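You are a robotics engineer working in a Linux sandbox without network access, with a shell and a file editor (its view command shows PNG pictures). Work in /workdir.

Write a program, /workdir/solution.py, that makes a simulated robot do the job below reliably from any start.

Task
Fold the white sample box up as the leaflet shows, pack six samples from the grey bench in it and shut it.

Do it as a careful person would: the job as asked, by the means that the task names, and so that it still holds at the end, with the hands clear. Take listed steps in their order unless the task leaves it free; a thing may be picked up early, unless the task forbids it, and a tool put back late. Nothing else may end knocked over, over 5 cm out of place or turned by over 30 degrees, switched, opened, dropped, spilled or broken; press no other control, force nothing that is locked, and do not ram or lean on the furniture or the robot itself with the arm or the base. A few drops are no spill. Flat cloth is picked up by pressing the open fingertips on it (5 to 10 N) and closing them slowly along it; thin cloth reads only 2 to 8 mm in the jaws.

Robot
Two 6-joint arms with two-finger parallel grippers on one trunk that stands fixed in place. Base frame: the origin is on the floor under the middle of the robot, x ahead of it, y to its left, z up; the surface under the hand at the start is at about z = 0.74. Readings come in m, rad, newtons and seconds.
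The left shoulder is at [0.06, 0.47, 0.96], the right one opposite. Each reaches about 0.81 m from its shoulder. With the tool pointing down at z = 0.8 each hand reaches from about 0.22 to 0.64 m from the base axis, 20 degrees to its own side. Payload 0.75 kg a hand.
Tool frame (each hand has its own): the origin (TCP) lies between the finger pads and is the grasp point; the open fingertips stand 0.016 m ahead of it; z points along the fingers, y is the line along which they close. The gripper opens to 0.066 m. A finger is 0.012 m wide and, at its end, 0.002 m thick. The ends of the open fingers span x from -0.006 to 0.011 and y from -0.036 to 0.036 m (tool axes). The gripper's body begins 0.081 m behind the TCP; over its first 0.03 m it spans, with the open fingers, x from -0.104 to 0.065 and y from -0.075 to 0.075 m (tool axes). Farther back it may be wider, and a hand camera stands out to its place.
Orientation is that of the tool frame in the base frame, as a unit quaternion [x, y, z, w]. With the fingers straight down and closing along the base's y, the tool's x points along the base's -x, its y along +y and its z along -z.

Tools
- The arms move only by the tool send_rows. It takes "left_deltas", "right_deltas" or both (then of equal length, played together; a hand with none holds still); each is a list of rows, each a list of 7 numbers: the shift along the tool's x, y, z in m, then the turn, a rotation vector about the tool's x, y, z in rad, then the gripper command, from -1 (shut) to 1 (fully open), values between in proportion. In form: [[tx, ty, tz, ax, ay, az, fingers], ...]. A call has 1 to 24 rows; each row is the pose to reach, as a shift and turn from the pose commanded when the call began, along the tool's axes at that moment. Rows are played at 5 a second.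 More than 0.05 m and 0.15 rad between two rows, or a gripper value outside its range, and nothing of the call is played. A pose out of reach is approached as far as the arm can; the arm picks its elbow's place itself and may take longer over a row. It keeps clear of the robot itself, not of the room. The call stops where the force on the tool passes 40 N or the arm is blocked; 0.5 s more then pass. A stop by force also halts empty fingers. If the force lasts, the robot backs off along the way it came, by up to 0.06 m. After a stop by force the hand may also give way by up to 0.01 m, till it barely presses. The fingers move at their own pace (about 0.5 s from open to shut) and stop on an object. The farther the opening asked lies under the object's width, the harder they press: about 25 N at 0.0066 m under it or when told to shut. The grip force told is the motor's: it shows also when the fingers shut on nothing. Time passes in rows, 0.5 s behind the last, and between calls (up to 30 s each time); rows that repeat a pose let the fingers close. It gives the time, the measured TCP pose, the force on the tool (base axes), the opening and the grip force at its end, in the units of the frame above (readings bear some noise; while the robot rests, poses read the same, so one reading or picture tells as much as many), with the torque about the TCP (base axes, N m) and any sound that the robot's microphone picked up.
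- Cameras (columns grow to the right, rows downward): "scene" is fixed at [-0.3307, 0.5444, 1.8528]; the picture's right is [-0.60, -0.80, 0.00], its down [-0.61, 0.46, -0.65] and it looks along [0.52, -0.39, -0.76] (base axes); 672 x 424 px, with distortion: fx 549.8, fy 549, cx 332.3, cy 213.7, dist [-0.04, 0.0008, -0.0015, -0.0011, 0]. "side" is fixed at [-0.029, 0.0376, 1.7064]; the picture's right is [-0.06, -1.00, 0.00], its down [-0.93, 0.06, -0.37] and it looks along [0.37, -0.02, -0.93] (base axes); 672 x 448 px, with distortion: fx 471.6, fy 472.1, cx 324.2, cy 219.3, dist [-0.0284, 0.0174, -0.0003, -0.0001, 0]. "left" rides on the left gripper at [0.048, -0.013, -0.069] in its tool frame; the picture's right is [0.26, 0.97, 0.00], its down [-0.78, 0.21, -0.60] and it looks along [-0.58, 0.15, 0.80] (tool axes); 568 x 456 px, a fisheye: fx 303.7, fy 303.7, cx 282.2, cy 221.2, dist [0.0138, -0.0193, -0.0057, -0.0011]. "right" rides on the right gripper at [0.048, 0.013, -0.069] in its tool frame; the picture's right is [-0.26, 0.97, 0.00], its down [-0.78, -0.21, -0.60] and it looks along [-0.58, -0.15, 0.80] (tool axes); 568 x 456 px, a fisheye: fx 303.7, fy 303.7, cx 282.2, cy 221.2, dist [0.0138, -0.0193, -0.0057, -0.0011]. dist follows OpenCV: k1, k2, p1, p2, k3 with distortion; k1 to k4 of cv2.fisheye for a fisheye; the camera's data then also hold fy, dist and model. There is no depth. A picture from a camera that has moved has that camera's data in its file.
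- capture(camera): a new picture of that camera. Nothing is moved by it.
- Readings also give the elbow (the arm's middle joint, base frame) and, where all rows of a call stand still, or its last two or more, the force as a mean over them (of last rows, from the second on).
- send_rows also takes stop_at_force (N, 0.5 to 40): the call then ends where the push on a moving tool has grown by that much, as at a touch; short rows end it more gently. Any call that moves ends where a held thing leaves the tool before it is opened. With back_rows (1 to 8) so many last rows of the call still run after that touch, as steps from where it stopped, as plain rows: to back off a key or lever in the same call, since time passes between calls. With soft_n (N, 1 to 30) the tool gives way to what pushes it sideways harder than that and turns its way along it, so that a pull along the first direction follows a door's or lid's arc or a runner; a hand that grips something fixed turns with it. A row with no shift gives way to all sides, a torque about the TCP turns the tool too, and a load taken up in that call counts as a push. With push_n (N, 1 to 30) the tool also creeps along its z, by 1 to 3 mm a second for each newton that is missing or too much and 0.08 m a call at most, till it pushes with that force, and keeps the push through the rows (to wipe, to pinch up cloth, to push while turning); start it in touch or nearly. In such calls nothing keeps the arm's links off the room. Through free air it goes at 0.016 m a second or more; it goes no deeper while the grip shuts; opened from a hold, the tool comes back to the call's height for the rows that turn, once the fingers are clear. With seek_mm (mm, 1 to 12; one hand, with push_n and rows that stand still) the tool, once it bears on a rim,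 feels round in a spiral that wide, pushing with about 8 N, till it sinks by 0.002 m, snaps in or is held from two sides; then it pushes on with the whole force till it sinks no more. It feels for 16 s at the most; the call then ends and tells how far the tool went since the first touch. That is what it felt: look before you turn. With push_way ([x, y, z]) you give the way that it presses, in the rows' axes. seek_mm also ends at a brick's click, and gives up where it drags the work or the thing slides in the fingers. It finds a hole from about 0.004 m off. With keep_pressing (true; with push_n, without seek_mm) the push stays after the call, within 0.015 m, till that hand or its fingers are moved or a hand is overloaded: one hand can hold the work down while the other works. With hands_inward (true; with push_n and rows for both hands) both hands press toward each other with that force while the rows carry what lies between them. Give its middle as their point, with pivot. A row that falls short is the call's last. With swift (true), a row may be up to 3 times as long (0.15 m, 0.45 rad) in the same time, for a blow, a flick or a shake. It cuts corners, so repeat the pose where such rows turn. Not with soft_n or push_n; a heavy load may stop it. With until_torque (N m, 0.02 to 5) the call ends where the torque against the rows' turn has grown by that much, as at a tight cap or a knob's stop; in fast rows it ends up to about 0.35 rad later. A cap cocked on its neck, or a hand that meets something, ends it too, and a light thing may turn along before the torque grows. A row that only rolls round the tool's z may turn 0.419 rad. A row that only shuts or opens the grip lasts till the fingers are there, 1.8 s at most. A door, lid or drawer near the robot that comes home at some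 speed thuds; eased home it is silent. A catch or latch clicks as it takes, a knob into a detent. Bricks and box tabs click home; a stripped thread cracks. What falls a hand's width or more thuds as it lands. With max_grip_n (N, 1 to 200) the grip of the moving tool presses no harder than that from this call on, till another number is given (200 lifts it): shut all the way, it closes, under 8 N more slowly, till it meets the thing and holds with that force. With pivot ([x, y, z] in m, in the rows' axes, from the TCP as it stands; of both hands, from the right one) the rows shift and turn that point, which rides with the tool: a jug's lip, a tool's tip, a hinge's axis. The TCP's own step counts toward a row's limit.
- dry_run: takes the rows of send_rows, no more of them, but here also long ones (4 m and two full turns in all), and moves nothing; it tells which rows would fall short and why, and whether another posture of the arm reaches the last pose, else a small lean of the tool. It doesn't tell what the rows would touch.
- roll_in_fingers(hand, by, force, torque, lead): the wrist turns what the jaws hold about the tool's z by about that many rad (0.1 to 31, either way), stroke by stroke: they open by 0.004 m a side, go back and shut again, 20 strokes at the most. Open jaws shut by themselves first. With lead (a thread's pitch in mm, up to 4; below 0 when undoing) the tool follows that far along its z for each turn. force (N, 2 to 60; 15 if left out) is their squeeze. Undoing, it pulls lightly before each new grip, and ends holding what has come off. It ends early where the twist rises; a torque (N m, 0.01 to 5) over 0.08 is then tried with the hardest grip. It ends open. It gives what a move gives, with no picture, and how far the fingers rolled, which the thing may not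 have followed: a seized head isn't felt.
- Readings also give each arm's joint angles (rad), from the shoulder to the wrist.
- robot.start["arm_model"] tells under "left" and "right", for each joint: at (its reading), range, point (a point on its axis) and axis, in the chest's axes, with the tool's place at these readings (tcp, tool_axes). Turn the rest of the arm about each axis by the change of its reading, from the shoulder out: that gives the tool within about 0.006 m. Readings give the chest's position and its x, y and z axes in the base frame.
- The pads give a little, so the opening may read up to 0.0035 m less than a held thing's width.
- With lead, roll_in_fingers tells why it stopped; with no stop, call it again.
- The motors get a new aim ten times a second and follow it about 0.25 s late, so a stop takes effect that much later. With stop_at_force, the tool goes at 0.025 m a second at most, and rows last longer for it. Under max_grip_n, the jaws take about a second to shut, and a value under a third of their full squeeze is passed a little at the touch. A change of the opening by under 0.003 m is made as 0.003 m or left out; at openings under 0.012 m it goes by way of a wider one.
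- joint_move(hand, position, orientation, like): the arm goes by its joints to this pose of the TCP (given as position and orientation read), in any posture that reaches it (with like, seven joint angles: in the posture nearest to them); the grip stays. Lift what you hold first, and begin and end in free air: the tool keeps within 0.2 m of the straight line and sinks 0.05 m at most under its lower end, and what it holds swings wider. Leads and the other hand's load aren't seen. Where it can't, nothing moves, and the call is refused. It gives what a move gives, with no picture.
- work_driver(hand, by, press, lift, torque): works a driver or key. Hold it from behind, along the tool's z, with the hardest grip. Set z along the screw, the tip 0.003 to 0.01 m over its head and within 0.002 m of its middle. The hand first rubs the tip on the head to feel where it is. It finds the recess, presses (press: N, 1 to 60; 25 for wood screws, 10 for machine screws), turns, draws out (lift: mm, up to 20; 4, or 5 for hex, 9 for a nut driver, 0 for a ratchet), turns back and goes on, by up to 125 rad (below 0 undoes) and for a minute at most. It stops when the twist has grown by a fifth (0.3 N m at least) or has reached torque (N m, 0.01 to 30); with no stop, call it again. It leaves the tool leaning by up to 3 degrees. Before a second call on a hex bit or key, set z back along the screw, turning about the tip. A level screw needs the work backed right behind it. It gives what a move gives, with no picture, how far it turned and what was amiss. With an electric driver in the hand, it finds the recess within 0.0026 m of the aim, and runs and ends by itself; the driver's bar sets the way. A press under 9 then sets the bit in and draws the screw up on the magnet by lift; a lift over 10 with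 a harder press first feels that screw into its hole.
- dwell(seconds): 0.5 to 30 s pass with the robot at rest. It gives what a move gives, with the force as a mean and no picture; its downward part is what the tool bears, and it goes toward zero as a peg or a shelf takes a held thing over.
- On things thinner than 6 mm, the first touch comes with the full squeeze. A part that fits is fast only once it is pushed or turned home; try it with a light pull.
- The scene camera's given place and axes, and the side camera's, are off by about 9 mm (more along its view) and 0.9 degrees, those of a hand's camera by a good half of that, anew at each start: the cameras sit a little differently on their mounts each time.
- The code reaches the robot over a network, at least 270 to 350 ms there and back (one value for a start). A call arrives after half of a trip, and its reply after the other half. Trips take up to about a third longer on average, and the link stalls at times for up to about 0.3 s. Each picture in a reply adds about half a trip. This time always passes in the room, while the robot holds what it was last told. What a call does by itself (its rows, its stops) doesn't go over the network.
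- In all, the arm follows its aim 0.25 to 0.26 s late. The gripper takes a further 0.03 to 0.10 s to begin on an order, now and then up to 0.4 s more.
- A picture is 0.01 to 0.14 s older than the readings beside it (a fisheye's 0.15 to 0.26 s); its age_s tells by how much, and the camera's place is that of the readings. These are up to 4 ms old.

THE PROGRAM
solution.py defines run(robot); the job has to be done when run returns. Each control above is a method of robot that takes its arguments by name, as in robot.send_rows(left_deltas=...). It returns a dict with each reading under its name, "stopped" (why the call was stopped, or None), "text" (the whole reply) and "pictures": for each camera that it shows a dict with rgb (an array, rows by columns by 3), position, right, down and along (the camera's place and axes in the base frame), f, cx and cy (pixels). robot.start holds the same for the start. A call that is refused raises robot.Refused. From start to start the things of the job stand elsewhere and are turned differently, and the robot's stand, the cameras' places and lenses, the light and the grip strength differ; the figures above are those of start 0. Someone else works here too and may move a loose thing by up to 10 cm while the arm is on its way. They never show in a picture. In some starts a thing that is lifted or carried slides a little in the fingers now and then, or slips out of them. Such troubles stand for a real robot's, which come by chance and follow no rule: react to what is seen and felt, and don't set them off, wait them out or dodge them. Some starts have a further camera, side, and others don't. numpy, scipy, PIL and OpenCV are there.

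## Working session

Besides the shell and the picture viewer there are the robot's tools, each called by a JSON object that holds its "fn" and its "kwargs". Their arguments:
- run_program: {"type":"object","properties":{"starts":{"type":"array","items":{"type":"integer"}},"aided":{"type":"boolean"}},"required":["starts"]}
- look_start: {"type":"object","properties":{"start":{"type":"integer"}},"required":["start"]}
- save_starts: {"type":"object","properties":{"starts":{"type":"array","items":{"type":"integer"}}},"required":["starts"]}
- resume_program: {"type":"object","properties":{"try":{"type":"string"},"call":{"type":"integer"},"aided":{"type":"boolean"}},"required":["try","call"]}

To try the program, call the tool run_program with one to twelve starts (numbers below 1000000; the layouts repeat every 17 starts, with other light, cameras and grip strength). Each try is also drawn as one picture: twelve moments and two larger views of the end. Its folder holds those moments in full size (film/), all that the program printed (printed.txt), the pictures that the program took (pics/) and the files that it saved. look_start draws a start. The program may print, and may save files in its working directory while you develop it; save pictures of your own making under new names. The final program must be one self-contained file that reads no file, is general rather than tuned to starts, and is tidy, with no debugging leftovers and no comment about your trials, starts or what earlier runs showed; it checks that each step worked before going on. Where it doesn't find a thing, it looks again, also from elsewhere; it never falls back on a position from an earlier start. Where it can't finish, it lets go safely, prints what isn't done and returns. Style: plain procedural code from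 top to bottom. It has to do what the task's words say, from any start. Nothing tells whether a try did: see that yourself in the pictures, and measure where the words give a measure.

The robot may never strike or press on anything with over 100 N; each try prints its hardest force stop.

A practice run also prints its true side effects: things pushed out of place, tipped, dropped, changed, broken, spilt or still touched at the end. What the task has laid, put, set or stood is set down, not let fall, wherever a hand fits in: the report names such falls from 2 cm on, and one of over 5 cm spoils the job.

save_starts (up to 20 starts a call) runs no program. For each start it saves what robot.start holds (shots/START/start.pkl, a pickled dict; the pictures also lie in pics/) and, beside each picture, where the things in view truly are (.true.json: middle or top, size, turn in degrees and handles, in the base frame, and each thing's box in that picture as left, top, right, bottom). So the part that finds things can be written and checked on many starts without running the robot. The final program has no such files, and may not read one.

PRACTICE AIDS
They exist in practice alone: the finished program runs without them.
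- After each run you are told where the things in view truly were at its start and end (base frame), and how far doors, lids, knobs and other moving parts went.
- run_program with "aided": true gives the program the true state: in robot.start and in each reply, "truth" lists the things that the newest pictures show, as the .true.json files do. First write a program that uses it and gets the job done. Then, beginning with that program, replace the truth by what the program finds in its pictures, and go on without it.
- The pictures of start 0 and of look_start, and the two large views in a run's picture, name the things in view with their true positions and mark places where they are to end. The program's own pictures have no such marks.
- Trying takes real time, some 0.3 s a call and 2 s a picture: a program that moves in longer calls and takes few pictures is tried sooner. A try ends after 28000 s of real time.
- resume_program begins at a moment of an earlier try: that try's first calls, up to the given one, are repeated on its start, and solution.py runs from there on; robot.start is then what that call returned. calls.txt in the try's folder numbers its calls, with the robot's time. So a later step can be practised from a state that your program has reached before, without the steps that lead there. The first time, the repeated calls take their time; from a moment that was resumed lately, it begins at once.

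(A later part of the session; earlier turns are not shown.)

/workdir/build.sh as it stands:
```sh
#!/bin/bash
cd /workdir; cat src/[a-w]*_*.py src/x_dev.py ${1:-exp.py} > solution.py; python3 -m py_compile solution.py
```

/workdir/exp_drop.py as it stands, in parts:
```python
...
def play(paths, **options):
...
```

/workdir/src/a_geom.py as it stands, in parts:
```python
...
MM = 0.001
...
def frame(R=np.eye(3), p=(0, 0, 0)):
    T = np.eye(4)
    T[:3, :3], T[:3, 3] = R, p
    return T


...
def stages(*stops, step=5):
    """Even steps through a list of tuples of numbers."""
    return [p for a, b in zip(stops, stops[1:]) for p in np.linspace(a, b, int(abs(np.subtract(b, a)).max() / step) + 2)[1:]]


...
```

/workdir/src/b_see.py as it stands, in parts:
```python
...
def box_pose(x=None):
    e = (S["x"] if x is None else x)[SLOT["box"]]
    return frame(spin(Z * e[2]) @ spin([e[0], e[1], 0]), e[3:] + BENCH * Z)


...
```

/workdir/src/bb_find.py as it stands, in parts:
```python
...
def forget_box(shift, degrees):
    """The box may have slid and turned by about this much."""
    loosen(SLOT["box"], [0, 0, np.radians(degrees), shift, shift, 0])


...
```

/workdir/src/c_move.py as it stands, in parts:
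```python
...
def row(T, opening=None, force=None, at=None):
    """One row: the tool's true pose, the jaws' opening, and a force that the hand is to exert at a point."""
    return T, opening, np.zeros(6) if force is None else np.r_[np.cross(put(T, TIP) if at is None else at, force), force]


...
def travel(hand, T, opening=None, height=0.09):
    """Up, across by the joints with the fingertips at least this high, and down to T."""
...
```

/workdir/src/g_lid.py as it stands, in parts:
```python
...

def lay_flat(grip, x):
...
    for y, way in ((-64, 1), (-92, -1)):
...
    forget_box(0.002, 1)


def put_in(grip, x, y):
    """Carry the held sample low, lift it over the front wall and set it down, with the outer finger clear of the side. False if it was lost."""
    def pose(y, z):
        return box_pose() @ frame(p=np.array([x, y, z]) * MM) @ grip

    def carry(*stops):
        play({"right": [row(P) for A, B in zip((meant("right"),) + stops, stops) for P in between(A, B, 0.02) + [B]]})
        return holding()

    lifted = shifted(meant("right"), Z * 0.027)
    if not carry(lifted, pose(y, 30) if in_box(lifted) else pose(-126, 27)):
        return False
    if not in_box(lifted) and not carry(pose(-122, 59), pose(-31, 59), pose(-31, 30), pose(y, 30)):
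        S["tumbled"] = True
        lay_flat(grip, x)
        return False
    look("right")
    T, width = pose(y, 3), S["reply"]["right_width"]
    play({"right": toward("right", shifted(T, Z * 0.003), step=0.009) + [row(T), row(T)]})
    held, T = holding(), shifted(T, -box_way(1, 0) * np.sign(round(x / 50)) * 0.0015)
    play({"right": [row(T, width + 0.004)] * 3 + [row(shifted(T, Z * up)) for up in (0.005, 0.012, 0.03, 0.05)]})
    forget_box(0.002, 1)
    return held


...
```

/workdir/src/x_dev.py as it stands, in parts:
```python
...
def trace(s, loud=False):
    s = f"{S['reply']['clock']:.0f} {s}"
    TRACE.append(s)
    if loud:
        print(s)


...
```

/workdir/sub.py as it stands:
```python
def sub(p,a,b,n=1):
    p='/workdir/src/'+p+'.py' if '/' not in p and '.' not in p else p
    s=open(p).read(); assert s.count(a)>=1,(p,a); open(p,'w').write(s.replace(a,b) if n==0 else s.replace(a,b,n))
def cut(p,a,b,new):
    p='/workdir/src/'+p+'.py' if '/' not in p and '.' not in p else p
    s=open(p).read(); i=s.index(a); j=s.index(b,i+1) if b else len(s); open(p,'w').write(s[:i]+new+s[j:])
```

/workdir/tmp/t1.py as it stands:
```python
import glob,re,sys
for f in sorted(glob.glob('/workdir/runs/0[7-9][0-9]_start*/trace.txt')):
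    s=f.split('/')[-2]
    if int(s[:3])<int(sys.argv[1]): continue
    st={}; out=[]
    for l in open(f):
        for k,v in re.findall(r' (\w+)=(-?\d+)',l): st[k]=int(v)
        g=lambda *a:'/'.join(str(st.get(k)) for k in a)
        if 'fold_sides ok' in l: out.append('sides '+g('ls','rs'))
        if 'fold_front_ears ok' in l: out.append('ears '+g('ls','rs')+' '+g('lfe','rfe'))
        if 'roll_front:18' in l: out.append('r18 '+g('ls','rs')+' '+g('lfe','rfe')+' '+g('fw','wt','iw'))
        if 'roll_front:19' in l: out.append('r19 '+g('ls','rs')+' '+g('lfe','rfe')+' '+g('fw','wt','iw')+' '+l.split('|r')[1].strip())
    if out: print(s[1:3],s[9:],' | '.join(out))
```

```bash
cd /workdir && python3 - <<'E'
from sub import *
cut('g_lid','def lay_flat(grip, x):','def put_in','''def lay_flat(grip, x):
    """A sample that is lost over the front wall may lean on it or stand. Stroke down and away on both sides of the wall, so that it lies flat."""
    for y, way in ((-64, 1), (-92, -1)):
        stroke = [box_pose() @ frame(p=np.array([x, y + way * out, z]) * MM) @ grip for out, z in stages((0, 70), (0, 50), (19, 14), (44, 14), (44, 34), step=6)]
        travel("right", stroke[0], 0, 0.078)
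        play({"right": [row(P) for P in stroke]})
    forget_box(0.002, 1)


''')
E
python3 tmp/t1.py 81; grep -E "sweep_ear" runs/081_start114/trace.txt | head -12 | cut -c1-150; grep -n "def sweep_ear" -A34 src/f_tray.py | tail -24
```

```text
81 114 sides 94/94 | ears 92/92 83/81 | r18 90/87 84/81 39/9/8 | r19 90/91 91/93 91/98/24 3,-66,29 lag 3,2,4 w36.3 g0 F1,0,9
81 115 sides 94/94 | ears 92/92 82/82 | r18 88/89 84/82 35/9/8 | r19 90/90 91/92 90/98/22 2,-63,30 lag 2,5,5 w35.0 g4 F1,2,9
411 #195 look right sweep_ear:16 161/204 err 4,2,0.3  0.6s
413 #196 sweep_ear:19  |r -112,-118,59 lag -0,-0,0 w62.1 g0 F2,-0,3
418 #197 sweep_ear:21  lfe=57 ls=92 |r -30,-107,13 lag -0,0,0 w62.1 g1 F-6,-5,2
421 #198 sweep_ear:22  lfe=159 ls=85 |r -39,-40,12 lag -3,1,-1 w61.9 g0 F-3,-5,1
424 #199 sweep_ear:23  lfe=83 |r -24,-96,61 lag -1,-0,-2 w62.1 g0 F-1,0,-5
427 #200 sweep_ear:26  ls=92 |r -77,-46,62 lag -0,-1,-2 w62.1 g0 F1,-0,-5
430 #203 look right sweep_ear:16 144/153 err 3,1,0.6  0.1s
432 #204 sweep_ear:19  |r 114,-114,58 lag -0,-1,-0 w62.1 g0 F-8,-4,3
437 #205 sweep_ear:21  rfe=54 |r 31,-109,12 lag -2,1,-2 w62.1 g1 F8,4,-5
440 #206 sweep_ear:22  rs=85 rfe=156 |r 40,-42,15 lag 4,-1,1 w61.9 g0 F-8,-6,3
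442 #207 sweep_ear:23  rfe=81 |r 22,-96,62 lag -1,-0,-1 w62.1 g0 F-1,0,-4
446 #208 sweep_ear:26  rs=92 |r 78,-43,62 lag 1,1,-2 w62.1 g0 F1,1,-5
189-    def push_side(x, z, force):
190-        T = finger_at(on_box(across * x, along * 45, z), fingers, box_way(-across, 0), opening)
191-        return row(flipped(T, stalk * own_side(hand) * Y), opening, box_way(-across, 0) * force)
192-
193-    travel(hand, shifted(push(angle_of(name), gap=0.01)[0], -fingers * 0.05), opening)
194-    look(hand)
195-    first = angle_of(name)
196-    doubt([name], range(-50, 100, 3))
197-    move(hand, shifted(push(first, gap=0.01)[0], -fingers * 0.045))
198-    rows = toward(hand, push(first, gap=0.01)[0], step=0.012) + [push(first, gap=0.005)]
199-    play({hand: rows + [push(angle, 1.5) for angle in np.arange(first, 60, 8)]})
200-    play({hand: [push(angle, 1.5) for angle in np.linspace(max(first, 60), top, 12)] + [push(top, 1.5)]})
201-    play({hand: [push(angle) for angle in np.linspace(top, 85, 5)] + [row(shifted(push(75)[0], Z * up)) for up in (0.015, 0.03, 0.05)]})
202-    if name in FRONT_EARS:
203-        stops = (60, 64, 0), (112, 64, 0), (112, 50, 0), (112, 35, 0), (106, 35, 0), (101, 35, 2), *[(97, 35, 4)] * 3, (102, 35, 0), (108, 35, 0), (108, 64, 0)
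204-        play({hand: [push_side(*p) for p in stages(*stops, step=20)]})
205-    set_fold(name, 0.55 * top - 4, 5)
206-    set_fold(PANELS[name][0], 89, 3)
207-    forget_box(0.001, 0.5)
208-
209-
210-def pin_base():
211-    if "left" not in S["pins"]:
212-        if min(map(angle_of, FRONT_EARS)) < 60 or len(between(box_pose(), frame(p=[0.395, -0.03, BENCH]), 0.025, 8)) > 1:
```

```bash
cd /workdir && ./build.sh exp_empty.py && cat > tmp/sum.py <<'E'
# short digest of a run: python3 tmp/sum.py RUN
import glob,re,sys
for f in sorted(glob.glob(f'/workdir/runs/{int(sys.argv[1]):03d}_start*/trace.txt')):
    L=open(f).read().split('\n'); out=[]
    for l in L:
        if re.search('SETBACK|FAILED|passed its limit|blocked|out of reach',l): out.append(l[:100])
    slips=sum('left the tool' in l and i>0 and bool(re.search('pick|carry|set_down',L[i-1])) for i,l in enumerate(L))
    print(f.split('/')[-2],L[-2].split()[0]+'s','slides',sum('slide:14' in l for l in L),'slips',slips,'|'.join(out[:6]))
E
python3 tmp/sum.py 81 | cut -c1-200
```

```text
081_start114 1053s slides 3 slips 0 804 pack SETBACK I see 5 samples on the bench, not 6|884 pack SETBACK I see 5 samples on the bench, not 6|965 pack SETBACK I see 5 samples on the bench, not 6|1044 
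081_start115 1227s slides 3 slips 1 
```

{"fn": "run_program", "kwargs": {"starts": [116,117,118,119,120,121,122,123,124,125,126,127], "aided": true}}

```text
start 116: the program ran to its end; ended at 1167 s after 513 calls; force stops 0; side effects: none; picture: runs/082_start116/film.png
truly, at the start (base frame, m): white sample box middle [0.397, 0.266, 0.741], turned -19.0 degrees; sample middle [0.526, -0.139, 0.749], turned -102.0 degrees; white sample box inside top [0.398, 0.268, 0.743], turned -19.0 degrees; sample middle [0.428, -0.007, 0.749], turned -59.0 degrees; sample middle [0.309, -0.021, 0.749], turned -87.0 degrees; sample middle [0.302, -0.117, 0.749], turned -92.0 degrees; sample middle [0.535, 0.058, 0.749], turned -55.0 degrees; sample middle [0.405, -0.09, 0.749], turned -89.0 degrees; white sample box front wall middle [0.363, 0.168, 0.741], turned to -0.0 degrees (shut 90.0, open 0.0); white sample box wall top middle [0.354, 0.143, 0.741], turned to -0.0 degrees (shut 90.0, open 0.0); white sample box inner wall middle [0.346, 0.119, 0.741], turned to 0.0 degrees (shut 90.0, open 0.0); white sample box left front ear middle [0.25, 0.205, 0.741], turned to -0.0 degrees (shut 90.0, open 0.0); white sample box left side middle [0.285, 0.305, 0.741], turned to 0.0 degrees (shut 90.0, open 0.0); white sample box right front ear middle [0.475, 0.126, 0.741], turned to -0.0 degrees (shut 90.0, open 0.0); white sample box right side middle [0.51, 0.227, 0.741], turned to 0.0 degrees (shut 90.0, open 0.0); white sample box back wall middle [0.432, 0.365, 0.741], turned to -0.0 degrees (shut 90.0, open 0.0)
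truly, at the end (base frame, m): white sample box middle [0.411, -0.132, 0.741], turned -11.0 degrees; sample middle [0.402, -0.162, 0.752], turned 168.0 degrees; white sample box inside top [0.412, -0.13, 0.743], turned -11.0 degrees; sample middle [0.35, -0.151, 0.752], turned 168.0 degrees; sample middle [0.417, -0.095, 0.752], turned 170.0 degrees; sample middle [0.458, -0.171, 0.752], turned 168.0 degrees; sample middle [0.364, -0.089, 0.752], turned 169.0 degrees; sample middle [0.468, -0.108, 0.752], turned 168.0 degrees; white sample box wall top middle [0.397, -0.209, 0.787], turned to 90.0 degrees (shut 90.0, open 0.0); white sample box front wall middle [0.396, -0.212, 0.764], turned to 89.3 degrees (shut 90.0, open 0.0); white sample box left front ear middle [0.33, -0.196, 0.764], turned to 89.6 degrees (shut 90.0, open 0.0); white sample box inner wall middle [0.397, -0.205, 0.764], turned to 89.1 degrees (shut 90.0, open 0.0); white sample box lid flap middle [0.398, -0.202, 0.762], turned to 88.4 degrees (shut 90.0, open 0.0); white sample box right front ear middle [0.463, -0.222, 0.764], turned to 89.6 degrees (shut 90.0, open 0.0); white sample box lid middle [0.412, -0.127, 0.783], turned to 91.9 degrees (shut 90.0, open 0.0); white sample box left lid wing middle [0.321, -0.112, 0.766], turned to 87.6 degrees (shut 90.0, open 0.0)
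truly, parts that move: white sample box front wall turns from 90 (shut) to 0 (open) degrees: -0 at the start, -0 to 90.7 on the way, 89.3 at the end; white sample box wall top turns from 90 (shut) to 0 (open) degrees: -0 at the start, -0 to 98.2 on the way, 90 at the end; white sample box inner wall turns from 90 (shut) to 0 (open) degrees: 0 at the start, 0 to 110.2 on the way, 89.1 at the end; white sample box left front ear turns from 90 (shut) to 0 (open) degrees: -0 at the start, -78.9 to 157.5 on the way, 89.6 at the end; white sample box left side turns from 90 (shut) to 0 (open) degrees: 0 at the start, 0 to 161.1 on the way, 89.4 at the end; white sample box right front ear turns from 90 (shut) to 0 (open) degrees: -0 at the start, -78.9 to 156.7 on the way, 89.6 at the end; white sample box right side turns from 90 (shut) to 0 (open) degrees: 0 at the start, 0 to 161 on the way, 89.6 at the end; white sample box back wall turns from 90 (shut) to 0 (open) degrees: -0 at the start, -1.3 to 90.5 on the way, 90.5 at the end
The box is folded, packed and shut.

start 117: the program ran to its end; ended at 1065 s after 469 calls; force stops 0; side effects: none; picture: runs/082_start117/film.png
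truly, at the start (base frame, m): white sample box middle [0.396, 0.194, 0.741], turned 28.0 degrees; sample middle [0.584, -0.186, 0.749], turned -118.0 degrees; white sample box inside top [0.395, 0.195, 0.743], turned 28.0 degrees; sample middle [0.347, -0.189, 0.749], turned -92.0 degrees; sample middle [0.424, -0.162, 0.749], turned -88.0 degrees; sample middle [0.334, -0.052, 0.749], turned -86.0 degrees; sample middle [0.547, -0.102, 0.749], turned -121.0 degrees; sample middle [0.434, -0.083, 0.749], turned -87.0 degrees; white sample box left front ear middle [0.342, 0.043, 0.741], turned to -0.0 degrees (shut 90.0, open 0.0); white sample box left side middle [0.291, 0.137, 0.741], turned to 0.0 degrees (shut 90.0, open 0.0); white sample box front wall middle [0.446, 0.102, 0.741], turned to -0.0 degrees (shut 90.0, open 0.0); white sample box wall top middle [0.458, 0.079, 0.741], turned to -0.0 degrees (shut 90.0, open 0.0); white sample box inner wall middle [0.47, 0.057, 0.741], turned to -0.0 degrees (shut 90.0, open 0.0); white sample box left back ear middle [0.242, 0.228, 0.741], turned to 0.0 degrees (shut 90.0, open 0.0); white sample box back wall middle [0.346, 0.285, 0.741], turned to -0.0 degrees (shut 90.0, open 0.0); white sample box right front ear middle [0.551, 0.157, 0.741], turned to -0.0 degrees (shut 90.0, open 0.0)
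truly, at the end (base frame, m): white sample box middle [0.409, -0.135, 0.741], turned -11.0 degrees; sample middle [0.4, -0.169, 0.752], turned 167.0 degrees; white sample box inside top [0.409, -0.133, 0.743], turned -11.0 degrees; sample middle [0.348, -0.155, 0.752], turned 169.0 degrees; sample middle [0.415, -0.103, 0.752], turned 170.0 degrees; sample middle [0.456, -0.176, 0.752], turned 167.0 degrees; sample middle [0.363, -0.088, 0.752], turned -12.0 degrees; sample middle [0.471, -0.112, 0.752], turned 168.0 degrees; white sample box wall top middle [0.394, -0.212, 0.787], turned to 89.7 degrees (shut 90.0, open 0.0); white sample box front wall middle [0.393, -0.215, 0.764], turned to 89.3 degrees (shut 90.0, open 0.0); white sample box left front ear middle [0.327, -0.198, 0.764], turned to 89.6 degrees (shut 90.0, open 0.0); white sample box inner wall middle [0.394, -0.208, 0.764], turned to 89.4 degrees (shut 90.0, open 0.0); white sample box lid flap middle [0.395, -0.205, 0.762], turned to 88.4 degrees (shut 90.0, open 0.0); white sample box right front ear middle [0.461, -0.225, 0.764], turned to 89.6 degrees (shut 90.0, open 0.0); white sample box lid middle [0.41, -0.13, 0.783], turned to 92.0 degrees (shut 90.0, open 0.0); white sample box left lid wing middle [0.318, -0.114, 0.766], turned to 87.6 degrees (shut 90.0, open 0.0)
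truly, parts that move: white sample box left front ear turns from 90 (shut) to 0 (open) degrees: -0 at the start, -78.9 to 156.6 on the way, 89.6 at the end; white sample box left side turns from 90 (shut) to 0 (open) degrees: 0 at the start, 0 to 161.1 on the way, 89.4 at the end; white sample box front wall turns from 90 (shut) to 0 (open) degrees: -0 at the start, -0 to 90.6 on the way, 89.3 at the end; white sample box wall top turns from 90 (shut) to 0 (open) degrees: -0 at the start, -0 to 98.3 on the way, 89.7 at the end; white sample box inner wall turns from 90 (shut) to 0 (open) degrees: -0 at the start, -0 to 111.2 on the way, 89.4 at the end; white sample box left back ear turns from 90 (shut) to 0 (open) degrees: 0 at the start, -78.9 to 166.8 on the way, 90 at the end; white sample box back wall turns from 90 (shut) to 0 (open) degrees: -0 at the start, -1.3 to 90.5 on the way, 90.5 at the end; white sample box right front ear turns from 90 (shut) to 0 (open) degrees: -0 at the start, -78.8 to 159.1 on the way, 89.6 at the end
The box is folded, packed and shut.

start 118: the program ran to its end; ended at 1062 s after 459 calls; force stops 0; side effects: none; picture: runs/082_start118/film.png
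truly, at the start (base frame, m): white sample box middle [0.404, 0.22, 0.741], turned -19.0 degrees; sample middle [0.56, -0.003, 0.749], turned -62.0 degrees; white sample box inside top [0.405, 0.222, 0.743], turned -19.0 degrees; sample middle [0.543, -0.134, 0.749], turned -99.0 degrees; sample middle [0.376, -0.159, 0.749], turned -74.0 degrees; sample middle [0.365, -0.041, 0.749], turned -124.0 degrees; sample middle [0.466, -0.034, 0.749], turned -127.0 degrees; sample middle [0.492, -0.218, 0.749], turned -93.0 degrees; white sample box front wall middle [0.371, 0.121, 0.741], turned to -0.0 degrees (shut 90.0, open 0.0); white sample box left side middle [0.291, 0.258, 0.741], turned to 0.0 degrees (shut 90.0, open 0.0); white sample box wall top middle [0.362, 0.097, 0.741], turned to -0.0 degrees (shut 90.0, open 0.0); white sample box left front ear middle [0.257, 0.157, 0.741], turned to -0.0 degrees (shut 90.0, open 0.0); white sample box inner wall middle [0.354, 0.073, 0.741], turned to 0.0 degrees (shut 90.0, open 0.0); white sample box back wall middle [0.438, 0.319, 0.741], turned to -0.0 degrees (shut 90.0, open 0.0); white sample box right side middle [0.517, 0.182, 0.741], turned to 0.0 degrees (shut 90.0, open 0.0); white sample box left back ear middle [0.325, 0.357, 0.741], turned to 0.0 degrees (shut 90.0, open 0.0)
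truly, at the end (base frame, m): white sample box middle [0.413, -0.135, 0.741], turned -10.0 degrees; sample middle [0.408, -0.169, 0.752], turned 169.0 degrees; white sample box inside top [0.413, -0.134, 0.743], turned -10.0 degrees; sample middle [0.354, -0.159, 0.752], turned 170.0 degrees; sample middle [0.421, -0.106, 0.752], turned 170.0 degrees; sample middle [0.464, -0.178, 0.752], turned 169.0 degrees; sample middle [0.367, -0.093, 0.752], turned 169.0 degrees; sample middle [0.477, -0.113, 0.752], turned 169.0 degrees; white sample box wall top middle [0.399, -0.213, 0.787], turned to 90.5 degrees (shut 90.0, open 0.0); white sample box front wall middle [0.399, -0.216, 0.764], turned to 89.3 degrees (shut 90.0, open 0.0); white sample box left front ear middle [0.332, -0.201, 0.764], turned to 89.6 degrees (shut 90.0, open 0.0); white sample box inner wall middle [0.4, -0.209, 0.764], turned to 88.6 degrees (shut 90.0, open 0.0); white sample box lid flap middle [0.4, -0.206, 0.762], turned to 88.4 degrees (shut 90.0, open 0.0); white sample box lid middle [0.414, -0.131, 0.783], turned to 91.9 degrees (shut 90.0, open 0.0); white sample box left side middle [0.318, -0.118, 0.764], turned to 90.2 degrees (shut 90.0, open 0.0); white sample box left lid wing middle [0.322, -0.117, 0.766], turned to 87.7 degrees (shut 90.0, open 0.0)
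truly, parts that move: white sample box front wall turns from 90 (shut) to 0 (open) degrees: -0 at the start, -0 to 90.3 on the way, 89.3 at the end; white sample box left side turns from 90 (shut) to 0 (open) degrees: 0 at the start, 0 to 161.1 on the way, 90.2 at the end; white sample box wall top turns from 90 (shut) to 0 (open) degrees: -0 at the start, -0 to 97.8 on the way, 90.5 at the end; white sample box left front ear turns from 90 (shut) to 0 (open) degrees: -0 at the start, -78.9 to 157 on the way, 89.6 at the end; white sample box inner wall turns from 90 (shut) to 0 (open) degrees: 0 at the start, 0 to 110.6 on the way, 88.6 at the end; white sample box back wall turns from 90 (shut) to 0 (open) degrees: -0 at the start, -1 to 90.5 on the way, 90.5 at the end; white sample box right side turns from 90 (shut) to 0 (open) degrees: 0 at the start, 0 to 160.9 on the way, 89.4 at the end; white sample box left back ear turns from 90 (shut) to 0 (open) degrees: 0 at the start, -78.9 to 167.1 on the way, 90 at the end
The box is folded, packed and shut.

start 119: the program ran to its end; ended at 1117 s after 474 calls; force stops 0; side effects: none; picture: runs/082_start119/film.png
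truly, at the start (base frame, m): white sample box middle [0.417, 0.175, 0.741], turned 29.0 degrees; sample middle [0.546, -0.045, 0.749], turned -113.0 degrees; white sample box inside top [0.416, 0.177, 0.743], turned 29.0 degrees; sample middle [0.45, -0.128, 0.749], turned -103.0 degrees; sample middle [0.358, -0.046, 0.749], turned -118.0 degrees; sample middle [0.223, -0.075, 0.749], turned -118.0 degrees; sample middle [0.362, -0.223, 0.749], turned -96.0 degrees; sample middle [0.309, -0.141, 0.749], turned -95.0 degrees; white sample box left front ear middle [0.365, 0.024, 0.741], turned to -0.0 degrees (shut 90.0, open 0.0); white sample box left side middle [0.313, 0.117, 0.741], turned to 0.0 degrees (shut 90.0, open 0.0); white sample box inner wall middle [0.493, 0.04, 0.741], turned to 0.0 degrees (shut 90.0, open 0.0); white sample box left back ear middle [0.262, 0.208, 0.741], turned to 0.0 degrees (shut 90.0, open 0.0); white sample box wall top middle [0.48, 0.062, 0.741], turned to -0.0 degrees (shut 90.0, open 0.0); white sample box front wall middle [0.468, 0.084, 0.741], turned to -0.0 degrees (shut 90.0, open 0.0); white sample box back wall middle [0.366, 0.266, 0.741], turned to -0.0 degrees (shut 90.0, open 0.0); white sample box left lid wing middle [0.221, 0.302, 0.741], turned to 0.0 degrees (shut 90.0, open 0.0)
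truly, at the end (base frame, m): white sample box middle [0.417, -0.128, 0.741], turned -9.0 degrees; sample middle [0.413, -0.159, 0.752], turned 170.0 degrees; white sample box inside top [0.417, -0.126, 0.743], turned -9.0 degrees; sample middle [0.359, -0.151, 0.752], turned 171.0 degrees; sample middle [0.423, -0.095, 0.752], turned 171.0 degrees; sample middle [0.468, -0.168, 0.752], turned 169.0 degrees; sample middle [0.37, -0.083, 0.752], turned 171.0 degrees; sample middle [0.477, -0.106, 0.752], turned 170.0 degrees; white sample box wall top middle [0.404, -0.206, 0.787], turned to 89.8 degrees (shut 90.0, open 0.0); white sample box front wall middle [0.404, -0.209, 0.764], turned to 89.3 degrees (shut 90.0, open 0.0); white sample box left front ear middle [0.337, -0.195, 0.764], turned to 89.6 degrees (shut 90.0, open 0.0); white sample box inner wall middle [0.405, -0.202, 0.764], turned to 89.3 degrees (shut 90.0, open 0.0); white sample box lid flap middle [0.405, -0.198, 0.762], turned to 88.4 degrees (shut 90.0, open 0.0); white sample box right front ear middle [0.472, -0.216, 0.764], turned to 89.6 degrees (shut 90.0, open 0.0); white sample box lid middle [0.417, -0.123, 0.783], turned to 92.0 degrees (shut 90.0, open 0.0); white sample box left side middle [0.321, -0.113, 0.764], turned to 90.2 degrees (shut 90.0, open 0.0)
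truly, parts that move: white sample box left front ear turns from 90 (shut) to 0 (open) degrees: -0 at the start, -78.9 to 155.8 on the way, 89.6 at the end; white sample box left side turns from 90 (shut) to 0 (open) degrees: 0 at the start, 0 to 161.3 on the way, 90.2 at the end; white sample box inner wall turns from 90 (shut) to 0 (open) degrees: 0 at the start, 0 to 109.7 on the way, 89.3 at the end; white sample box left back ear turns from 90 (shut) to 0 (open) degrees: 0 at the start, -78.9 to 166.5 on the way, 90 at the end; white sample box wall top turns from 90 (shut) to 0 (open) degrees: -0 at the start, -0 to 98 on the way, 89.8 at the end; white sample box front wall turns from 90 (shut) to 0 (open) degrees: -0 at the start, -0 to 90.1 on the way, 89.3 at the end; white sample box back wall turns from 90 (shut) to 0 (open) degrees: -0 at the start, -1.1 to 90.5 on the way, 90.5 at the end; white sample box left lid wing turns from 90 (shut) to 0 (open) degrees: 0 at the start, 0 to 101.3 on the way, 87.7 at the end
The box is folded, packed and shut.

start 120: the program ran to its end; ended at 1033 s after 447 calls; force stops 0; side effects: none; picture: runs/082_start120/film.png
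truly, at the start (base frame, m): white sample box middle [0.374, 0.135, 0.741], turned 12.0 degrees; sample middle [0.51, -0.205, 0.749], turned -97.0 degrees; white sample box inside top [0.374, 0.137, 0.743], turned 12.0 degrees; sample middle [0.417, -0.132, 0.749], turned -105.0 degrees; sample middle [0.543, -0.086, 0.749], turned -62.0 degrees; sample middle [0.316, -0.118, 0.749], turned -105.0 degrees; sample middle [0.432, -0.264, 0.749], turned -88.0 degrees; sample middle [0.352, -0.233, 0.749], turned -60.0 degrees; white sample box left side middle [0.257, 0.11, 0.741], turned to 0.0 degrees (shut 90.0, open 0.0); white sample box left front ear middle [0.28, 0.006, 0.741], turned to -0.0 degrees (shut 90.0, open 0.0); white sample box left back ear middle [0.236, 0.212, 0.741], turned to 0.0 degrees (shut 90.0, open 0.0); white sample box front wall middle [0.396, 0.033, 0.741], turned to -0.0 degrees (shut 90.0, open 0.0); white sample box wall top middle [0.401, 0.008, 0.741], turned to -0.0 degrees (shut 90.0, open 0.0); white sample box back wall middle [0.353, 0.237, 0.741], turned to -0.0 degrees (shut 90.0, open 0.0); white sample box inner wall middle [0.406, -0.017, 0.741], turned to 0.0 degrees (shut 90.0, open 0.0); white sample box left lid wing middle [0.225, 0.314, 0.741], turned to 0.0 degrees (shut 90.0, open 0.0)
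truly, at the end (base frame, m): white sample box middle [0.415, -0.128, 0.741], turned -10.0 degrees; sample middle [0.41, -0.16, 0.752], turned 171.0 degrees; white sample box inside top [0.415, -0.126, 0.743], turned -10.0 degrees; sample middle [0.357, -0.151, 0.752], turned 170.0 degrees; sample middle [0.422, -0.096, 0.752], turned 169.0 degrees; sample middle [0.464, -0.171, 0.752], turned 169.0 degrees; sample middle [0.369, -0.082, 0.752], turned 169.0 degrees; sample middle [0.475, -0.104, 0.752], turned 169.0 degrees; white sample box wall top middle [0.401, -0.205, 0.787], turned to 90.1 degrees (shut 90.0, open 0.0); white sample box front wall middle [0.4, -0.208, 0.764], turned to 89.3 degrees (shut 90.0, open 0.0); white sample box left front ear middle [0.334, -0.193, 0.764], turned to 89.6 degrees (shut 90.0, open 0.0); white sample box inner wall middle [0.401, -0.201, 0.764], turned to 89.0 degrees (shut 90.0, open 0.0); white sample box lid flap middle [0.402, -0.198, 0.762], turned to 88.4 degrees (shut 90.0, open 0.0); white sample box right front ear middle [0.468, -0.217, 0.764], turned to 89.6 degrees (shut 90.0, open 0.0); white sample box lid middle [0.416, -0.123, 0.783], turned to 91.9 degrees (shut 90.0, open 0.0); white sample box left side middle [0.32, -0.11, 0.764], turned to 90.0 degrees (shut 90.0, open 0.0)
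truly, parts that move: white sample box left side turns from 90 (shut) to 0 (open) degrees: 0 at the start, 0 to 161.3 on the way, 90 at the end; white sample box left front ear turns from 90 (shut) to 0 (open) degrees: -0 at the start, -78.9 to 156.4 on the way, 89.6 at the end; white sample box left back ear turns from 90 (shut) to 0 (open) degrees: 0 at the start, -78.9 to 167 on the way, 90 at the end; white sample box front wall turns from 90 (shut) to 0 (open) degrees: -0 at the start, -0 to 90.1 on the way, 89.3 at the end; white sample box wall top turns from 90 (shut) to 0 (open) degrees: -0 at the start, -0 to 97.7 on the way, 90.1 at the end; white sample box back wall turns from 90 (shut) to 0 (open) degrees: -0 at the start, -1.3 to 90.5 on the way, 90.5 at the end; white sample box inner wall turns from 90 (shut) to 0 (open) degrees: 0 at the start, 0 to 110.5 on the way, 89 at the end; white sample box left lid wing turns from 90 (shut) to 0 (open) degrees: 0 at the start, 0 to 109.2 on the way, 87.6 at the end
The box is folded, packed and shut.

start 121: the program ran to its end; ended at 1063 s after 458 calls; force stops 0; side effects: none; picture: runs/082_start121/film.png
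truly, at the start (base frame, m): white sample box middle [0.465, 0.236, 0.741], turned 31.0 degrees; sample middle [0.601, -0.061, 0.749], turned -93.0 degrees; white sample box inside top [0.464, 0.238, 0.743], turned 31.0 degrees; sample middle [0.499, -0.082, 0.749], turned -85.0 degrees; sample middle [0.413, -0.07, 0.749], turned -60.0 degrees; sample middle [0.527, -0.165, 0.749], turned -94.0 degrees; sample middle [0.531, 0.02, 0.749], turned -68.0 degrees; sample middle [0.394, 0.012, 0.749], turned -81.0 degrees; white sample box left side middle [0.363, 0.175, 0.741], turned to 0.0 degrees (shut 90.0, open 0.0); white sample box left back ear middle [0.31, 0.265, 0.741], turned to 0.0 degrees (shut 90.0, open 0.0); white sample box back wall middle [0.412, 0.326, 0.741], turned to -0.0 degrees (shut 90.0, open 0.0); white sample box left front ear middle [0.417, 0.084, 0.741], turned to -0.0 degrees (shut 90.0, open 0.0); white sample box left lid wing middle [0.266, 0.358, 0.741], turned to 0.0 degrees (shut 90.0, open 0.0); white sample box lid middle [0.361, 0.411, 0.741], turned to -0.0 degrees (shut 90.0, open 0.0); white sample box front wall middle [0.518, 0.147, 0.741], turned to -0.0 degrees (shut 90.0, open 0.0); white sample box wall top middle [0.532, 0.125, 0.741], turned to -0.0 degrees (shut 90.0, open 0.0)
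truly, at the end (base frame, m): white sample box middle [0.425, -0.132, 0.741], turned -10.0 degrees; sample middle [0.422, -0.166, 0.752], turned 170.0 degrees; white sample box inside top [0.426, -0.13, 0.743], turned -10.0 degrees; sample middle [0.367, -0.155, 0.752], turned 169.0 degrees; sample middle [0.431, -0.101, 0.752], turned 170.0 degrees; sample middle [0.475, -0.173, 0.752], turned 169.0 degrees; sample middle [0.378, -0.09, 0.752], turned 170.0 degrees; sample middle [0.487, -0.109, 0.752], turned 169.0 degrees; white sample box wall top middle [0.412, -0.21, 0.787], turned to 90.4 degrees (shut 90.0, open 0.0); white sample box front wall middle [0.412, -0.213, 0.764], turned to 89.3 degrees (shut 90.0, open 0.0); white sample box left front ear middle [0.345, -0.198, 0.764], turned to 89.6 degrees (shut 90.0, open 0.0); white sample box inner wall middle [0.413, -0.206, 0.764], turned to 88.8 degrees (shut 90.0, open 0.0); white sample box lid flap middle [0.414, -0.202, 0.762], turned to 88.3 degrees (shut 90.0, open 0.0); white sample box right front ear middle [0.48, -0.221, 0.764], turned to 89.6 degrees (shut 90.0, open 0.0); white sample box lid middle [0.426, -0.128, 0.783], turned to 92.0 degrees (shut 90.0, open 0.0); white sample box left side middle [0.33, -0.116, 0.764], turned to 89.8 degrees (shut 90.0, open 0.0)
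truly, parts that move: white sample box left side turns from 90 (shut) to 0 (open) degrees: 0 at the start, 0 to 161.1 on the way, 89.8 at the end; white sample box left back ear turns from 90 (shut) to 0 (open) degrees: 0 at the start, -78.9 to 166.8 on the way, 90 at the end; white sample box back wall turns from 90 (shut) to 0 (open) degrees: -0 at the start, -1.3 to 90.5 on the way, 90.5 at the end; white sample box left front ear turns from 90 (shut) to 0 (open) degrees: -0 at the start, -78.9 to 156.4 on the way, 89.6 at the end; white sample box left lid wing turns from 90 (shut) to 0 (open) degrees: 0 at the start, 0 to 116.6 on the way, 87.6 at the end; white sample box lid turns from 90 (shut) to 0 (open) degrees: -0 at the start, -1.4 to 92 on the way, 92 at the end; white sample box front wall turns from 90 (shut) to 0 (open) degrees: -0 at the start, -0 to 90.5 on the way, 89.3 at the end; white sample box wall top turns from 90 (shut) to 0 (open) degrees: -0 at the start, -0 to 97.6 on the way, 90.4 at the end
The box is folded, packed and shut.

start 122: the program ran to its end; ended at 1056 s after 476 calls; force stops 0; side effects: none; picture: runs/082_start122/film.png
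truly, at the start (base frame, m): white sample box middle [0.449, 0.249, 0.741], turned 17.0 degrees; sample middle [0.486, -0.097, 0.749], turned -110.0 degrees; white sample box inside top [0.448, 0.25, 0.743], turned 17.0 degrees; sample middle [0.36, -0.164, 0.749], turned -70.0 degrees; sample middle [0.34, 0.005, 0.749], turned -96.0 degrees; sample middle [0.257, -0.059, 0.749], turned -77.0 degrees; sample middle [0.521, -0.18, 0.749], turned -61.0 degrees; sample middle [0.435, -0.01, 0.749], turned -104.0 degrees; white sample box left front ear middle [0.365, 0.112, 0.741], turned to -0.0 degrees (shut 90.0, open 0.0); white sample box left side middle [0.334, 0.215, 0.741], turned to 0.0 degrees (shut 90.0, open 0.0); white sample box front wall middle [0.478, 0.149, 0.741], turned to -0.0 degrees (shut 90.0, open 0.0); white sample box wall top middle [0.486, 0.124, 0.741], turned to -0.0 degrees (shut 90.0, open 0.0); white sample box inner wall middle [0.493, 0.1, 0.741], turned to 0.0 degrees (shut 90.0, open 0.0); white sample box left back ear middle [0.305, 0.314, 0.741], turned to 0.0 degrees (shut 90.0, open 0.0); white sample box back wall middle [0.419, 0.349, 0.741], turned to -0.0 degrees (shut 90.0, open 0.0); white sample box right front ear middle [0.593, 0.181, 0.741], turned to -0.0 degrees (shut 90.0, open 0.0)
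truly, at the end (base frame, m): white sample box middle [0.41, -0.136, 0.741], turned -8.0 degrees; sample middle [0.407, -0.166, 0.752], turned 171.0 degrees; white sample box inside top [0.411, -0.134, 0.743], turned -8.0 degrees; sample middle [0.354, -0.157, 0.752], turned 172.0 degrees; sample middle [0.416, -0.102, 0.752], turned 172.0 degrees; sample middle [0.461, -0.173, 0.752], turned 171.0 degrees; sample middle [0.362, -0.093, 0.752], turned 172.0 degrees; sample middle [0.471, -0.109, 0.752], turned 172.0 degrees; white sample box wall top middle [0.399, -0.214, 0.787], turned to 89.6 degrees (shut 90.0, open 0.0); white sample box left front ear middle [0.332, -0.204, 0.764], turned to 89.6 degrees (shut 90.0, open 0.0); white sample box front wall middle [0.399, -0.217, 0.764], turned to 89.3 degrees (shut 90.0, open 0.0); white sample box inner wall middle [0.4, -0.21, 0.764], turned to 89.5 degrees (shut 90.0, open 0.0); white sample box lid flap middle [0.4, -0.207, 0.762], turned to 88.4 degrees (shut 90.0, open 0.0); white sample box right front ear middle [0.467, -0.223, 0.764], turned to 89.6 degrees (shut 90.0, open 0.0); white sample box lid middle [0.411, -0.132, 0.783], turned to 91.9 degrees (shut 90.0, open 0.0); white sample box left side middle [0.315, -0.122, 0.764], turned to 89.6 degrees (shut 90.0, open 0.0)
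truly, parts that move: white sample box left front ear turns from 90 (shut) to 0 (open) degrees: -0 at the start, -78.9 to 157.6 on the way, 89.6 at the end; white sample box left side turns from 90 (shut) to 0 (open) degrees: 0 at the start, 0 to 161.2 on the way, 89.6 at the end; white sample box front wall turns from 90 (shut) to 0 (open) degrees: -0 at the start, -0 to 90.6 on the way, 89.3 at the end; white sample box wall top turns from 90 (shut) to 0 (open) degrees: -0 at the start, -0 to 98.5 on the way, 89.6 at the end; white sample box inner wall turns from 90 (shut) to 0 (open) degrees: 0 at the start, 0 to 110.8 on the way, 89.5 at the end; white sample box left back ear turns from 90 (shut) to 0 (open) degrees: 0 at the start, -78.9 to 166.4 on the way, 90 at the end; white sample box back wall turns from 90 (shut) to 0 (open) degrees: -0 at the start, -1.3 to 90.5 on the way, 90.5 at the end; white sample box right front ear turns from 90 (shut) to 0 (open) degrees: -0 at the start, -78.9 to 155.9 on the way, 89.6 at the end
The box is folded, packed and shut.

start 123: the program ran to its end; ended at 1037 s after 445 calls; force stops 0; side effects: none; picture: runs/082_start123/film.png
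truly, at the start (base frame, m): white sample box middle [0.448, 0.206, 0.741], turned -3.0 degrees; sample middle [0.506, -0.023, 0.749], turned -72.0 degrees; white sample box inside top [0.449, 0.207, 0.743], turned -3.0 degrees; sample middle [0.322, -0.017, 0.749], turned -82.0 degrees; sample middle [0.257, -0.117, 0.749], turned -99.0 degrees; sample middle [0.407, -0.031, 0.749], turned -61.0 degrees; sample middle [0.53, -0.123, 0.749], turned -112.0 degrees; sample middle [0.352, -0.126, 0.749], turned -100.0 degrees; white sample box left front ear middle [0.323, 0.106, 0.741], turned to -0.0 degrees (shut 90.0, open 0.0); white sample box left side middle [0.329, 0.213, 0.741], turned to 0.0 degrees (shut 90.0, open 0.0); white sample box front wall middle [0.442, 0.101, 0.741], turned to -0.0 degrees (shut 90.0, open 0.0); white sample box wall top middle [0.441, 0.076, 0.741], turned to -0.0 degrees (shut 90.0, open 0.0); white sample box inner wall middle [0.439, 0.05, 0.741], turned to 0.0 degrees (shut 90.0, open 0.0); white sample box left back ear middle [0.336, 0.316, 0.741], turned to 0.0 degrees (shut 90.0, open 0.0); white sample box back wall middle [0.455, 0.31, 0.741], turned to -0.0 degrees (shut 90.0, open 0.0); white sample box right front ear middle [0.561, 0.092, 0.741], turned to -0.0 degrees (shut 90.0, open 0.0)
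truly, at the end (base frame, m): white sample box middle [0.411, -0.133, 0.741], turned -10.0 degrees; sample middle [0.405, -0.166, 0.752], turned 170.0 degrees; white sample box inside top [0.411, -0.131, 0.743], turned -10.0 degrees; sample middle [0.35, -0.154, 0.752], turned 171.0 degrees; sample middle [0.419, -0.098, 0.752], turned 170.0 degrees; sample middle [0.462, -0.174, 0.752], turned 170.0 degrees; sample middle [0.366, -0.09, 0.752], turned 169.0 degrees; sample middle [0.471, -0.11, 0.752], turned 169.0 degrees; white sample box wall top middle [0.397, -0.21, 0.787], turned to 90.0 degrees (shut 90.0, open 0.0); white sample box front wall middle [0.396, -0.214, 0.764], turned to 89.3 degrees (shut 90.0, open 0.0); white sample box left front ear middle [0.33, -0.199, 0.764], turned to 89.6 degrees (shut 90.0, open 0.0); white sample box inner wall middle [0.398, -0.207, 0.764], turned to 89.1 degrees (shut 90.0, open 0.0); white sample box lid flap middle [0.398, -0.203, 0.762], turned to 88.4 degrees (shut 90.0, open 0.0); white sample box right front ear middle [0.464, -0.222, 0.764], turned to 89.6 degrees (shut 90.0, open 0.0); white sample box lid middle [0.411, -0.129, 0.783], turned to 92.0 degrees (shut 90.0, open 0.0); white sample box left side middle [0.315, -0.116, 0.764], turned to 89.8 degrees (shut 90.0, open 0.0)
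truly, parts that move: white sample box left front ear turns from 90 (shut) to 0 (open) degrees: -0 at the start, -78.9 to 158.4 on the way, 89.6 at the end; white sample box left side turns from 90 (shut) to 0 (open) degrees: 0 at the start, 0 to 161.1 on the way, 89.8 at the end; white sample box front wall turns from 90 (shut) to 0 (open) degrees: -0 at the start, -0 to 90.2 on the way, 89.3 at the end; white sample box wall top turns from 90 (shut) to 0 (open) degrees: -0 at the start, -0 to 97.5 on the way, 90 at the end; white sample box inner wall turns from 90 (shut) to 0 (open) degrees: 0 at the start, 0 to 111.5 on the way, 89.1 at the end; white sample box left back ear turns from 90 (shut) to 0 (open) degrees: 0 at the start, -78.9 to 166.9 on the way, 90 at the end; white sample box back wall turns from 90 (shut) to 0 (open) degrees: -0 at the start, -1.3 to 90.5 on the way, 90.5 at the end; white sample box right front ear turns from 90 (shut) to 0 (open) degrees: -0 at the start, -78.9 to 156.1 on the way, 89.6 at the end
The box is folded, packed and shut.

start 124: the program ran to its end; ended at 1047 s after 460 calls; force stops 0; side effects: none; picture: runs/082_start124/film.png
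truly, at the start (base frame, m): white sample box middle [0.485, 0.177, 0.741], turned -28.0 degrees; sample middle [0.575, -0.146, 0.749], turned -74.0 degrees; white sample box inside top [0.486, 0.179, 0.743], turned -28.0 degrees; sample middle [0.577, -0.066, 0.749], turned -85.0 degrees; sample middle [0.363, -0.187, 0.749], turned -101.0 degrees; sample middle [0.473, -0.185, 0.749], turned -94.0 degrees; sample middle [0.48, -0.095, 0.749], turned -84.0 degrees; sample middle [0.323, -0.021, 0.749], turned -84.0 degrees; white sample box left front ear middle [0.33, 0.14, 0.741], turned to -0.0 degrees (shut 90.0, open 0.0); white sample box inner wall middle [0.411, 0.04, 0.741], turned to 0.0 degrees (shut 90.0, open 0.0); white sample box wall top middle [0.423, 0.063, 0.741], turned to -0.0 degrees (shut 90.0, open 0.0); white sample box front wall middle [0.436, 0.086, 0.741], turned to -0.0 degrees (shut 90.0, open 0.0); white sample box left side middle [0.381, 0.234, 0.741], turned to 0.0 degrees (shut 90.0, open 0.0); white sample box right front ear middle [0.539, 0.027, 0.741], turned to -0.0 degrees (shut 90.0, open 0.0); white sample box left back ear middle [0.43, 0.325, 0.741], turned to 0.0 degrees (shut 90.0, open 0.0); white sample box right side middle [0.59, 0.121, 0.741], turned to 0.0 degrees (shut 90.0, open 0.0)
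truly, at the end (base frame, m): white sample box middle [0.416, -0.13, 0.741], turned -10.0 degrees; sample middle [0.411, -0.163, 0.752], turned 169.0 degrees; white sample box inside top [0.416, -0.128, 0.743], turned -10.0 degrees; sample middle [0.358, -0.151, 0.752], turned 170.0 degrees; sample middle [0.423, -0.095, 0.752], turned 169.0 degrees; sample middle [0.465, -0.171, 0.752], turned 169.0 degrees; sample middle [0.369, -0.087, 0.752], turned -11.0 degrees; sample middle [0.478, -0.104, 0.752], turned 169.0 degrees; white sample box wall top middle [0.403, -0.207, 0.787], turned to 90.3 degrees (shut 90.0, open 0.0); white sample box front wall middle [0.402, -0.21, 0.764], turned to 89.3 degrees (shut 90.0, open 0.0); white sample box left front ear middle [0.336, -0.195, 0.764], turned to 89.6 degrees (shut 90.0, open 0.0); white sample box inner wall middle [0.403, -0.203, 0.764], turned to 88.8 degrees (shut 90.0, open 0.0); white sample box lid flap middle [0.404, -0.2, 0.762], turned to 88.4 degrees (shut 90.0, open 0.0); white sample box right front ear middle [0.47, -0.219, 0.764], turned to 89.6 degrees (shut 90.0, open 0.0); white sample box lid middle [0.417, -0.125, 0.783], turned to 92.0 degrees (shut 90.0, open 0.0); white sample box left side middle [0.321, -0.113, 0.764], turned to 90.0 degrees (shut 90.0, open 0.0)
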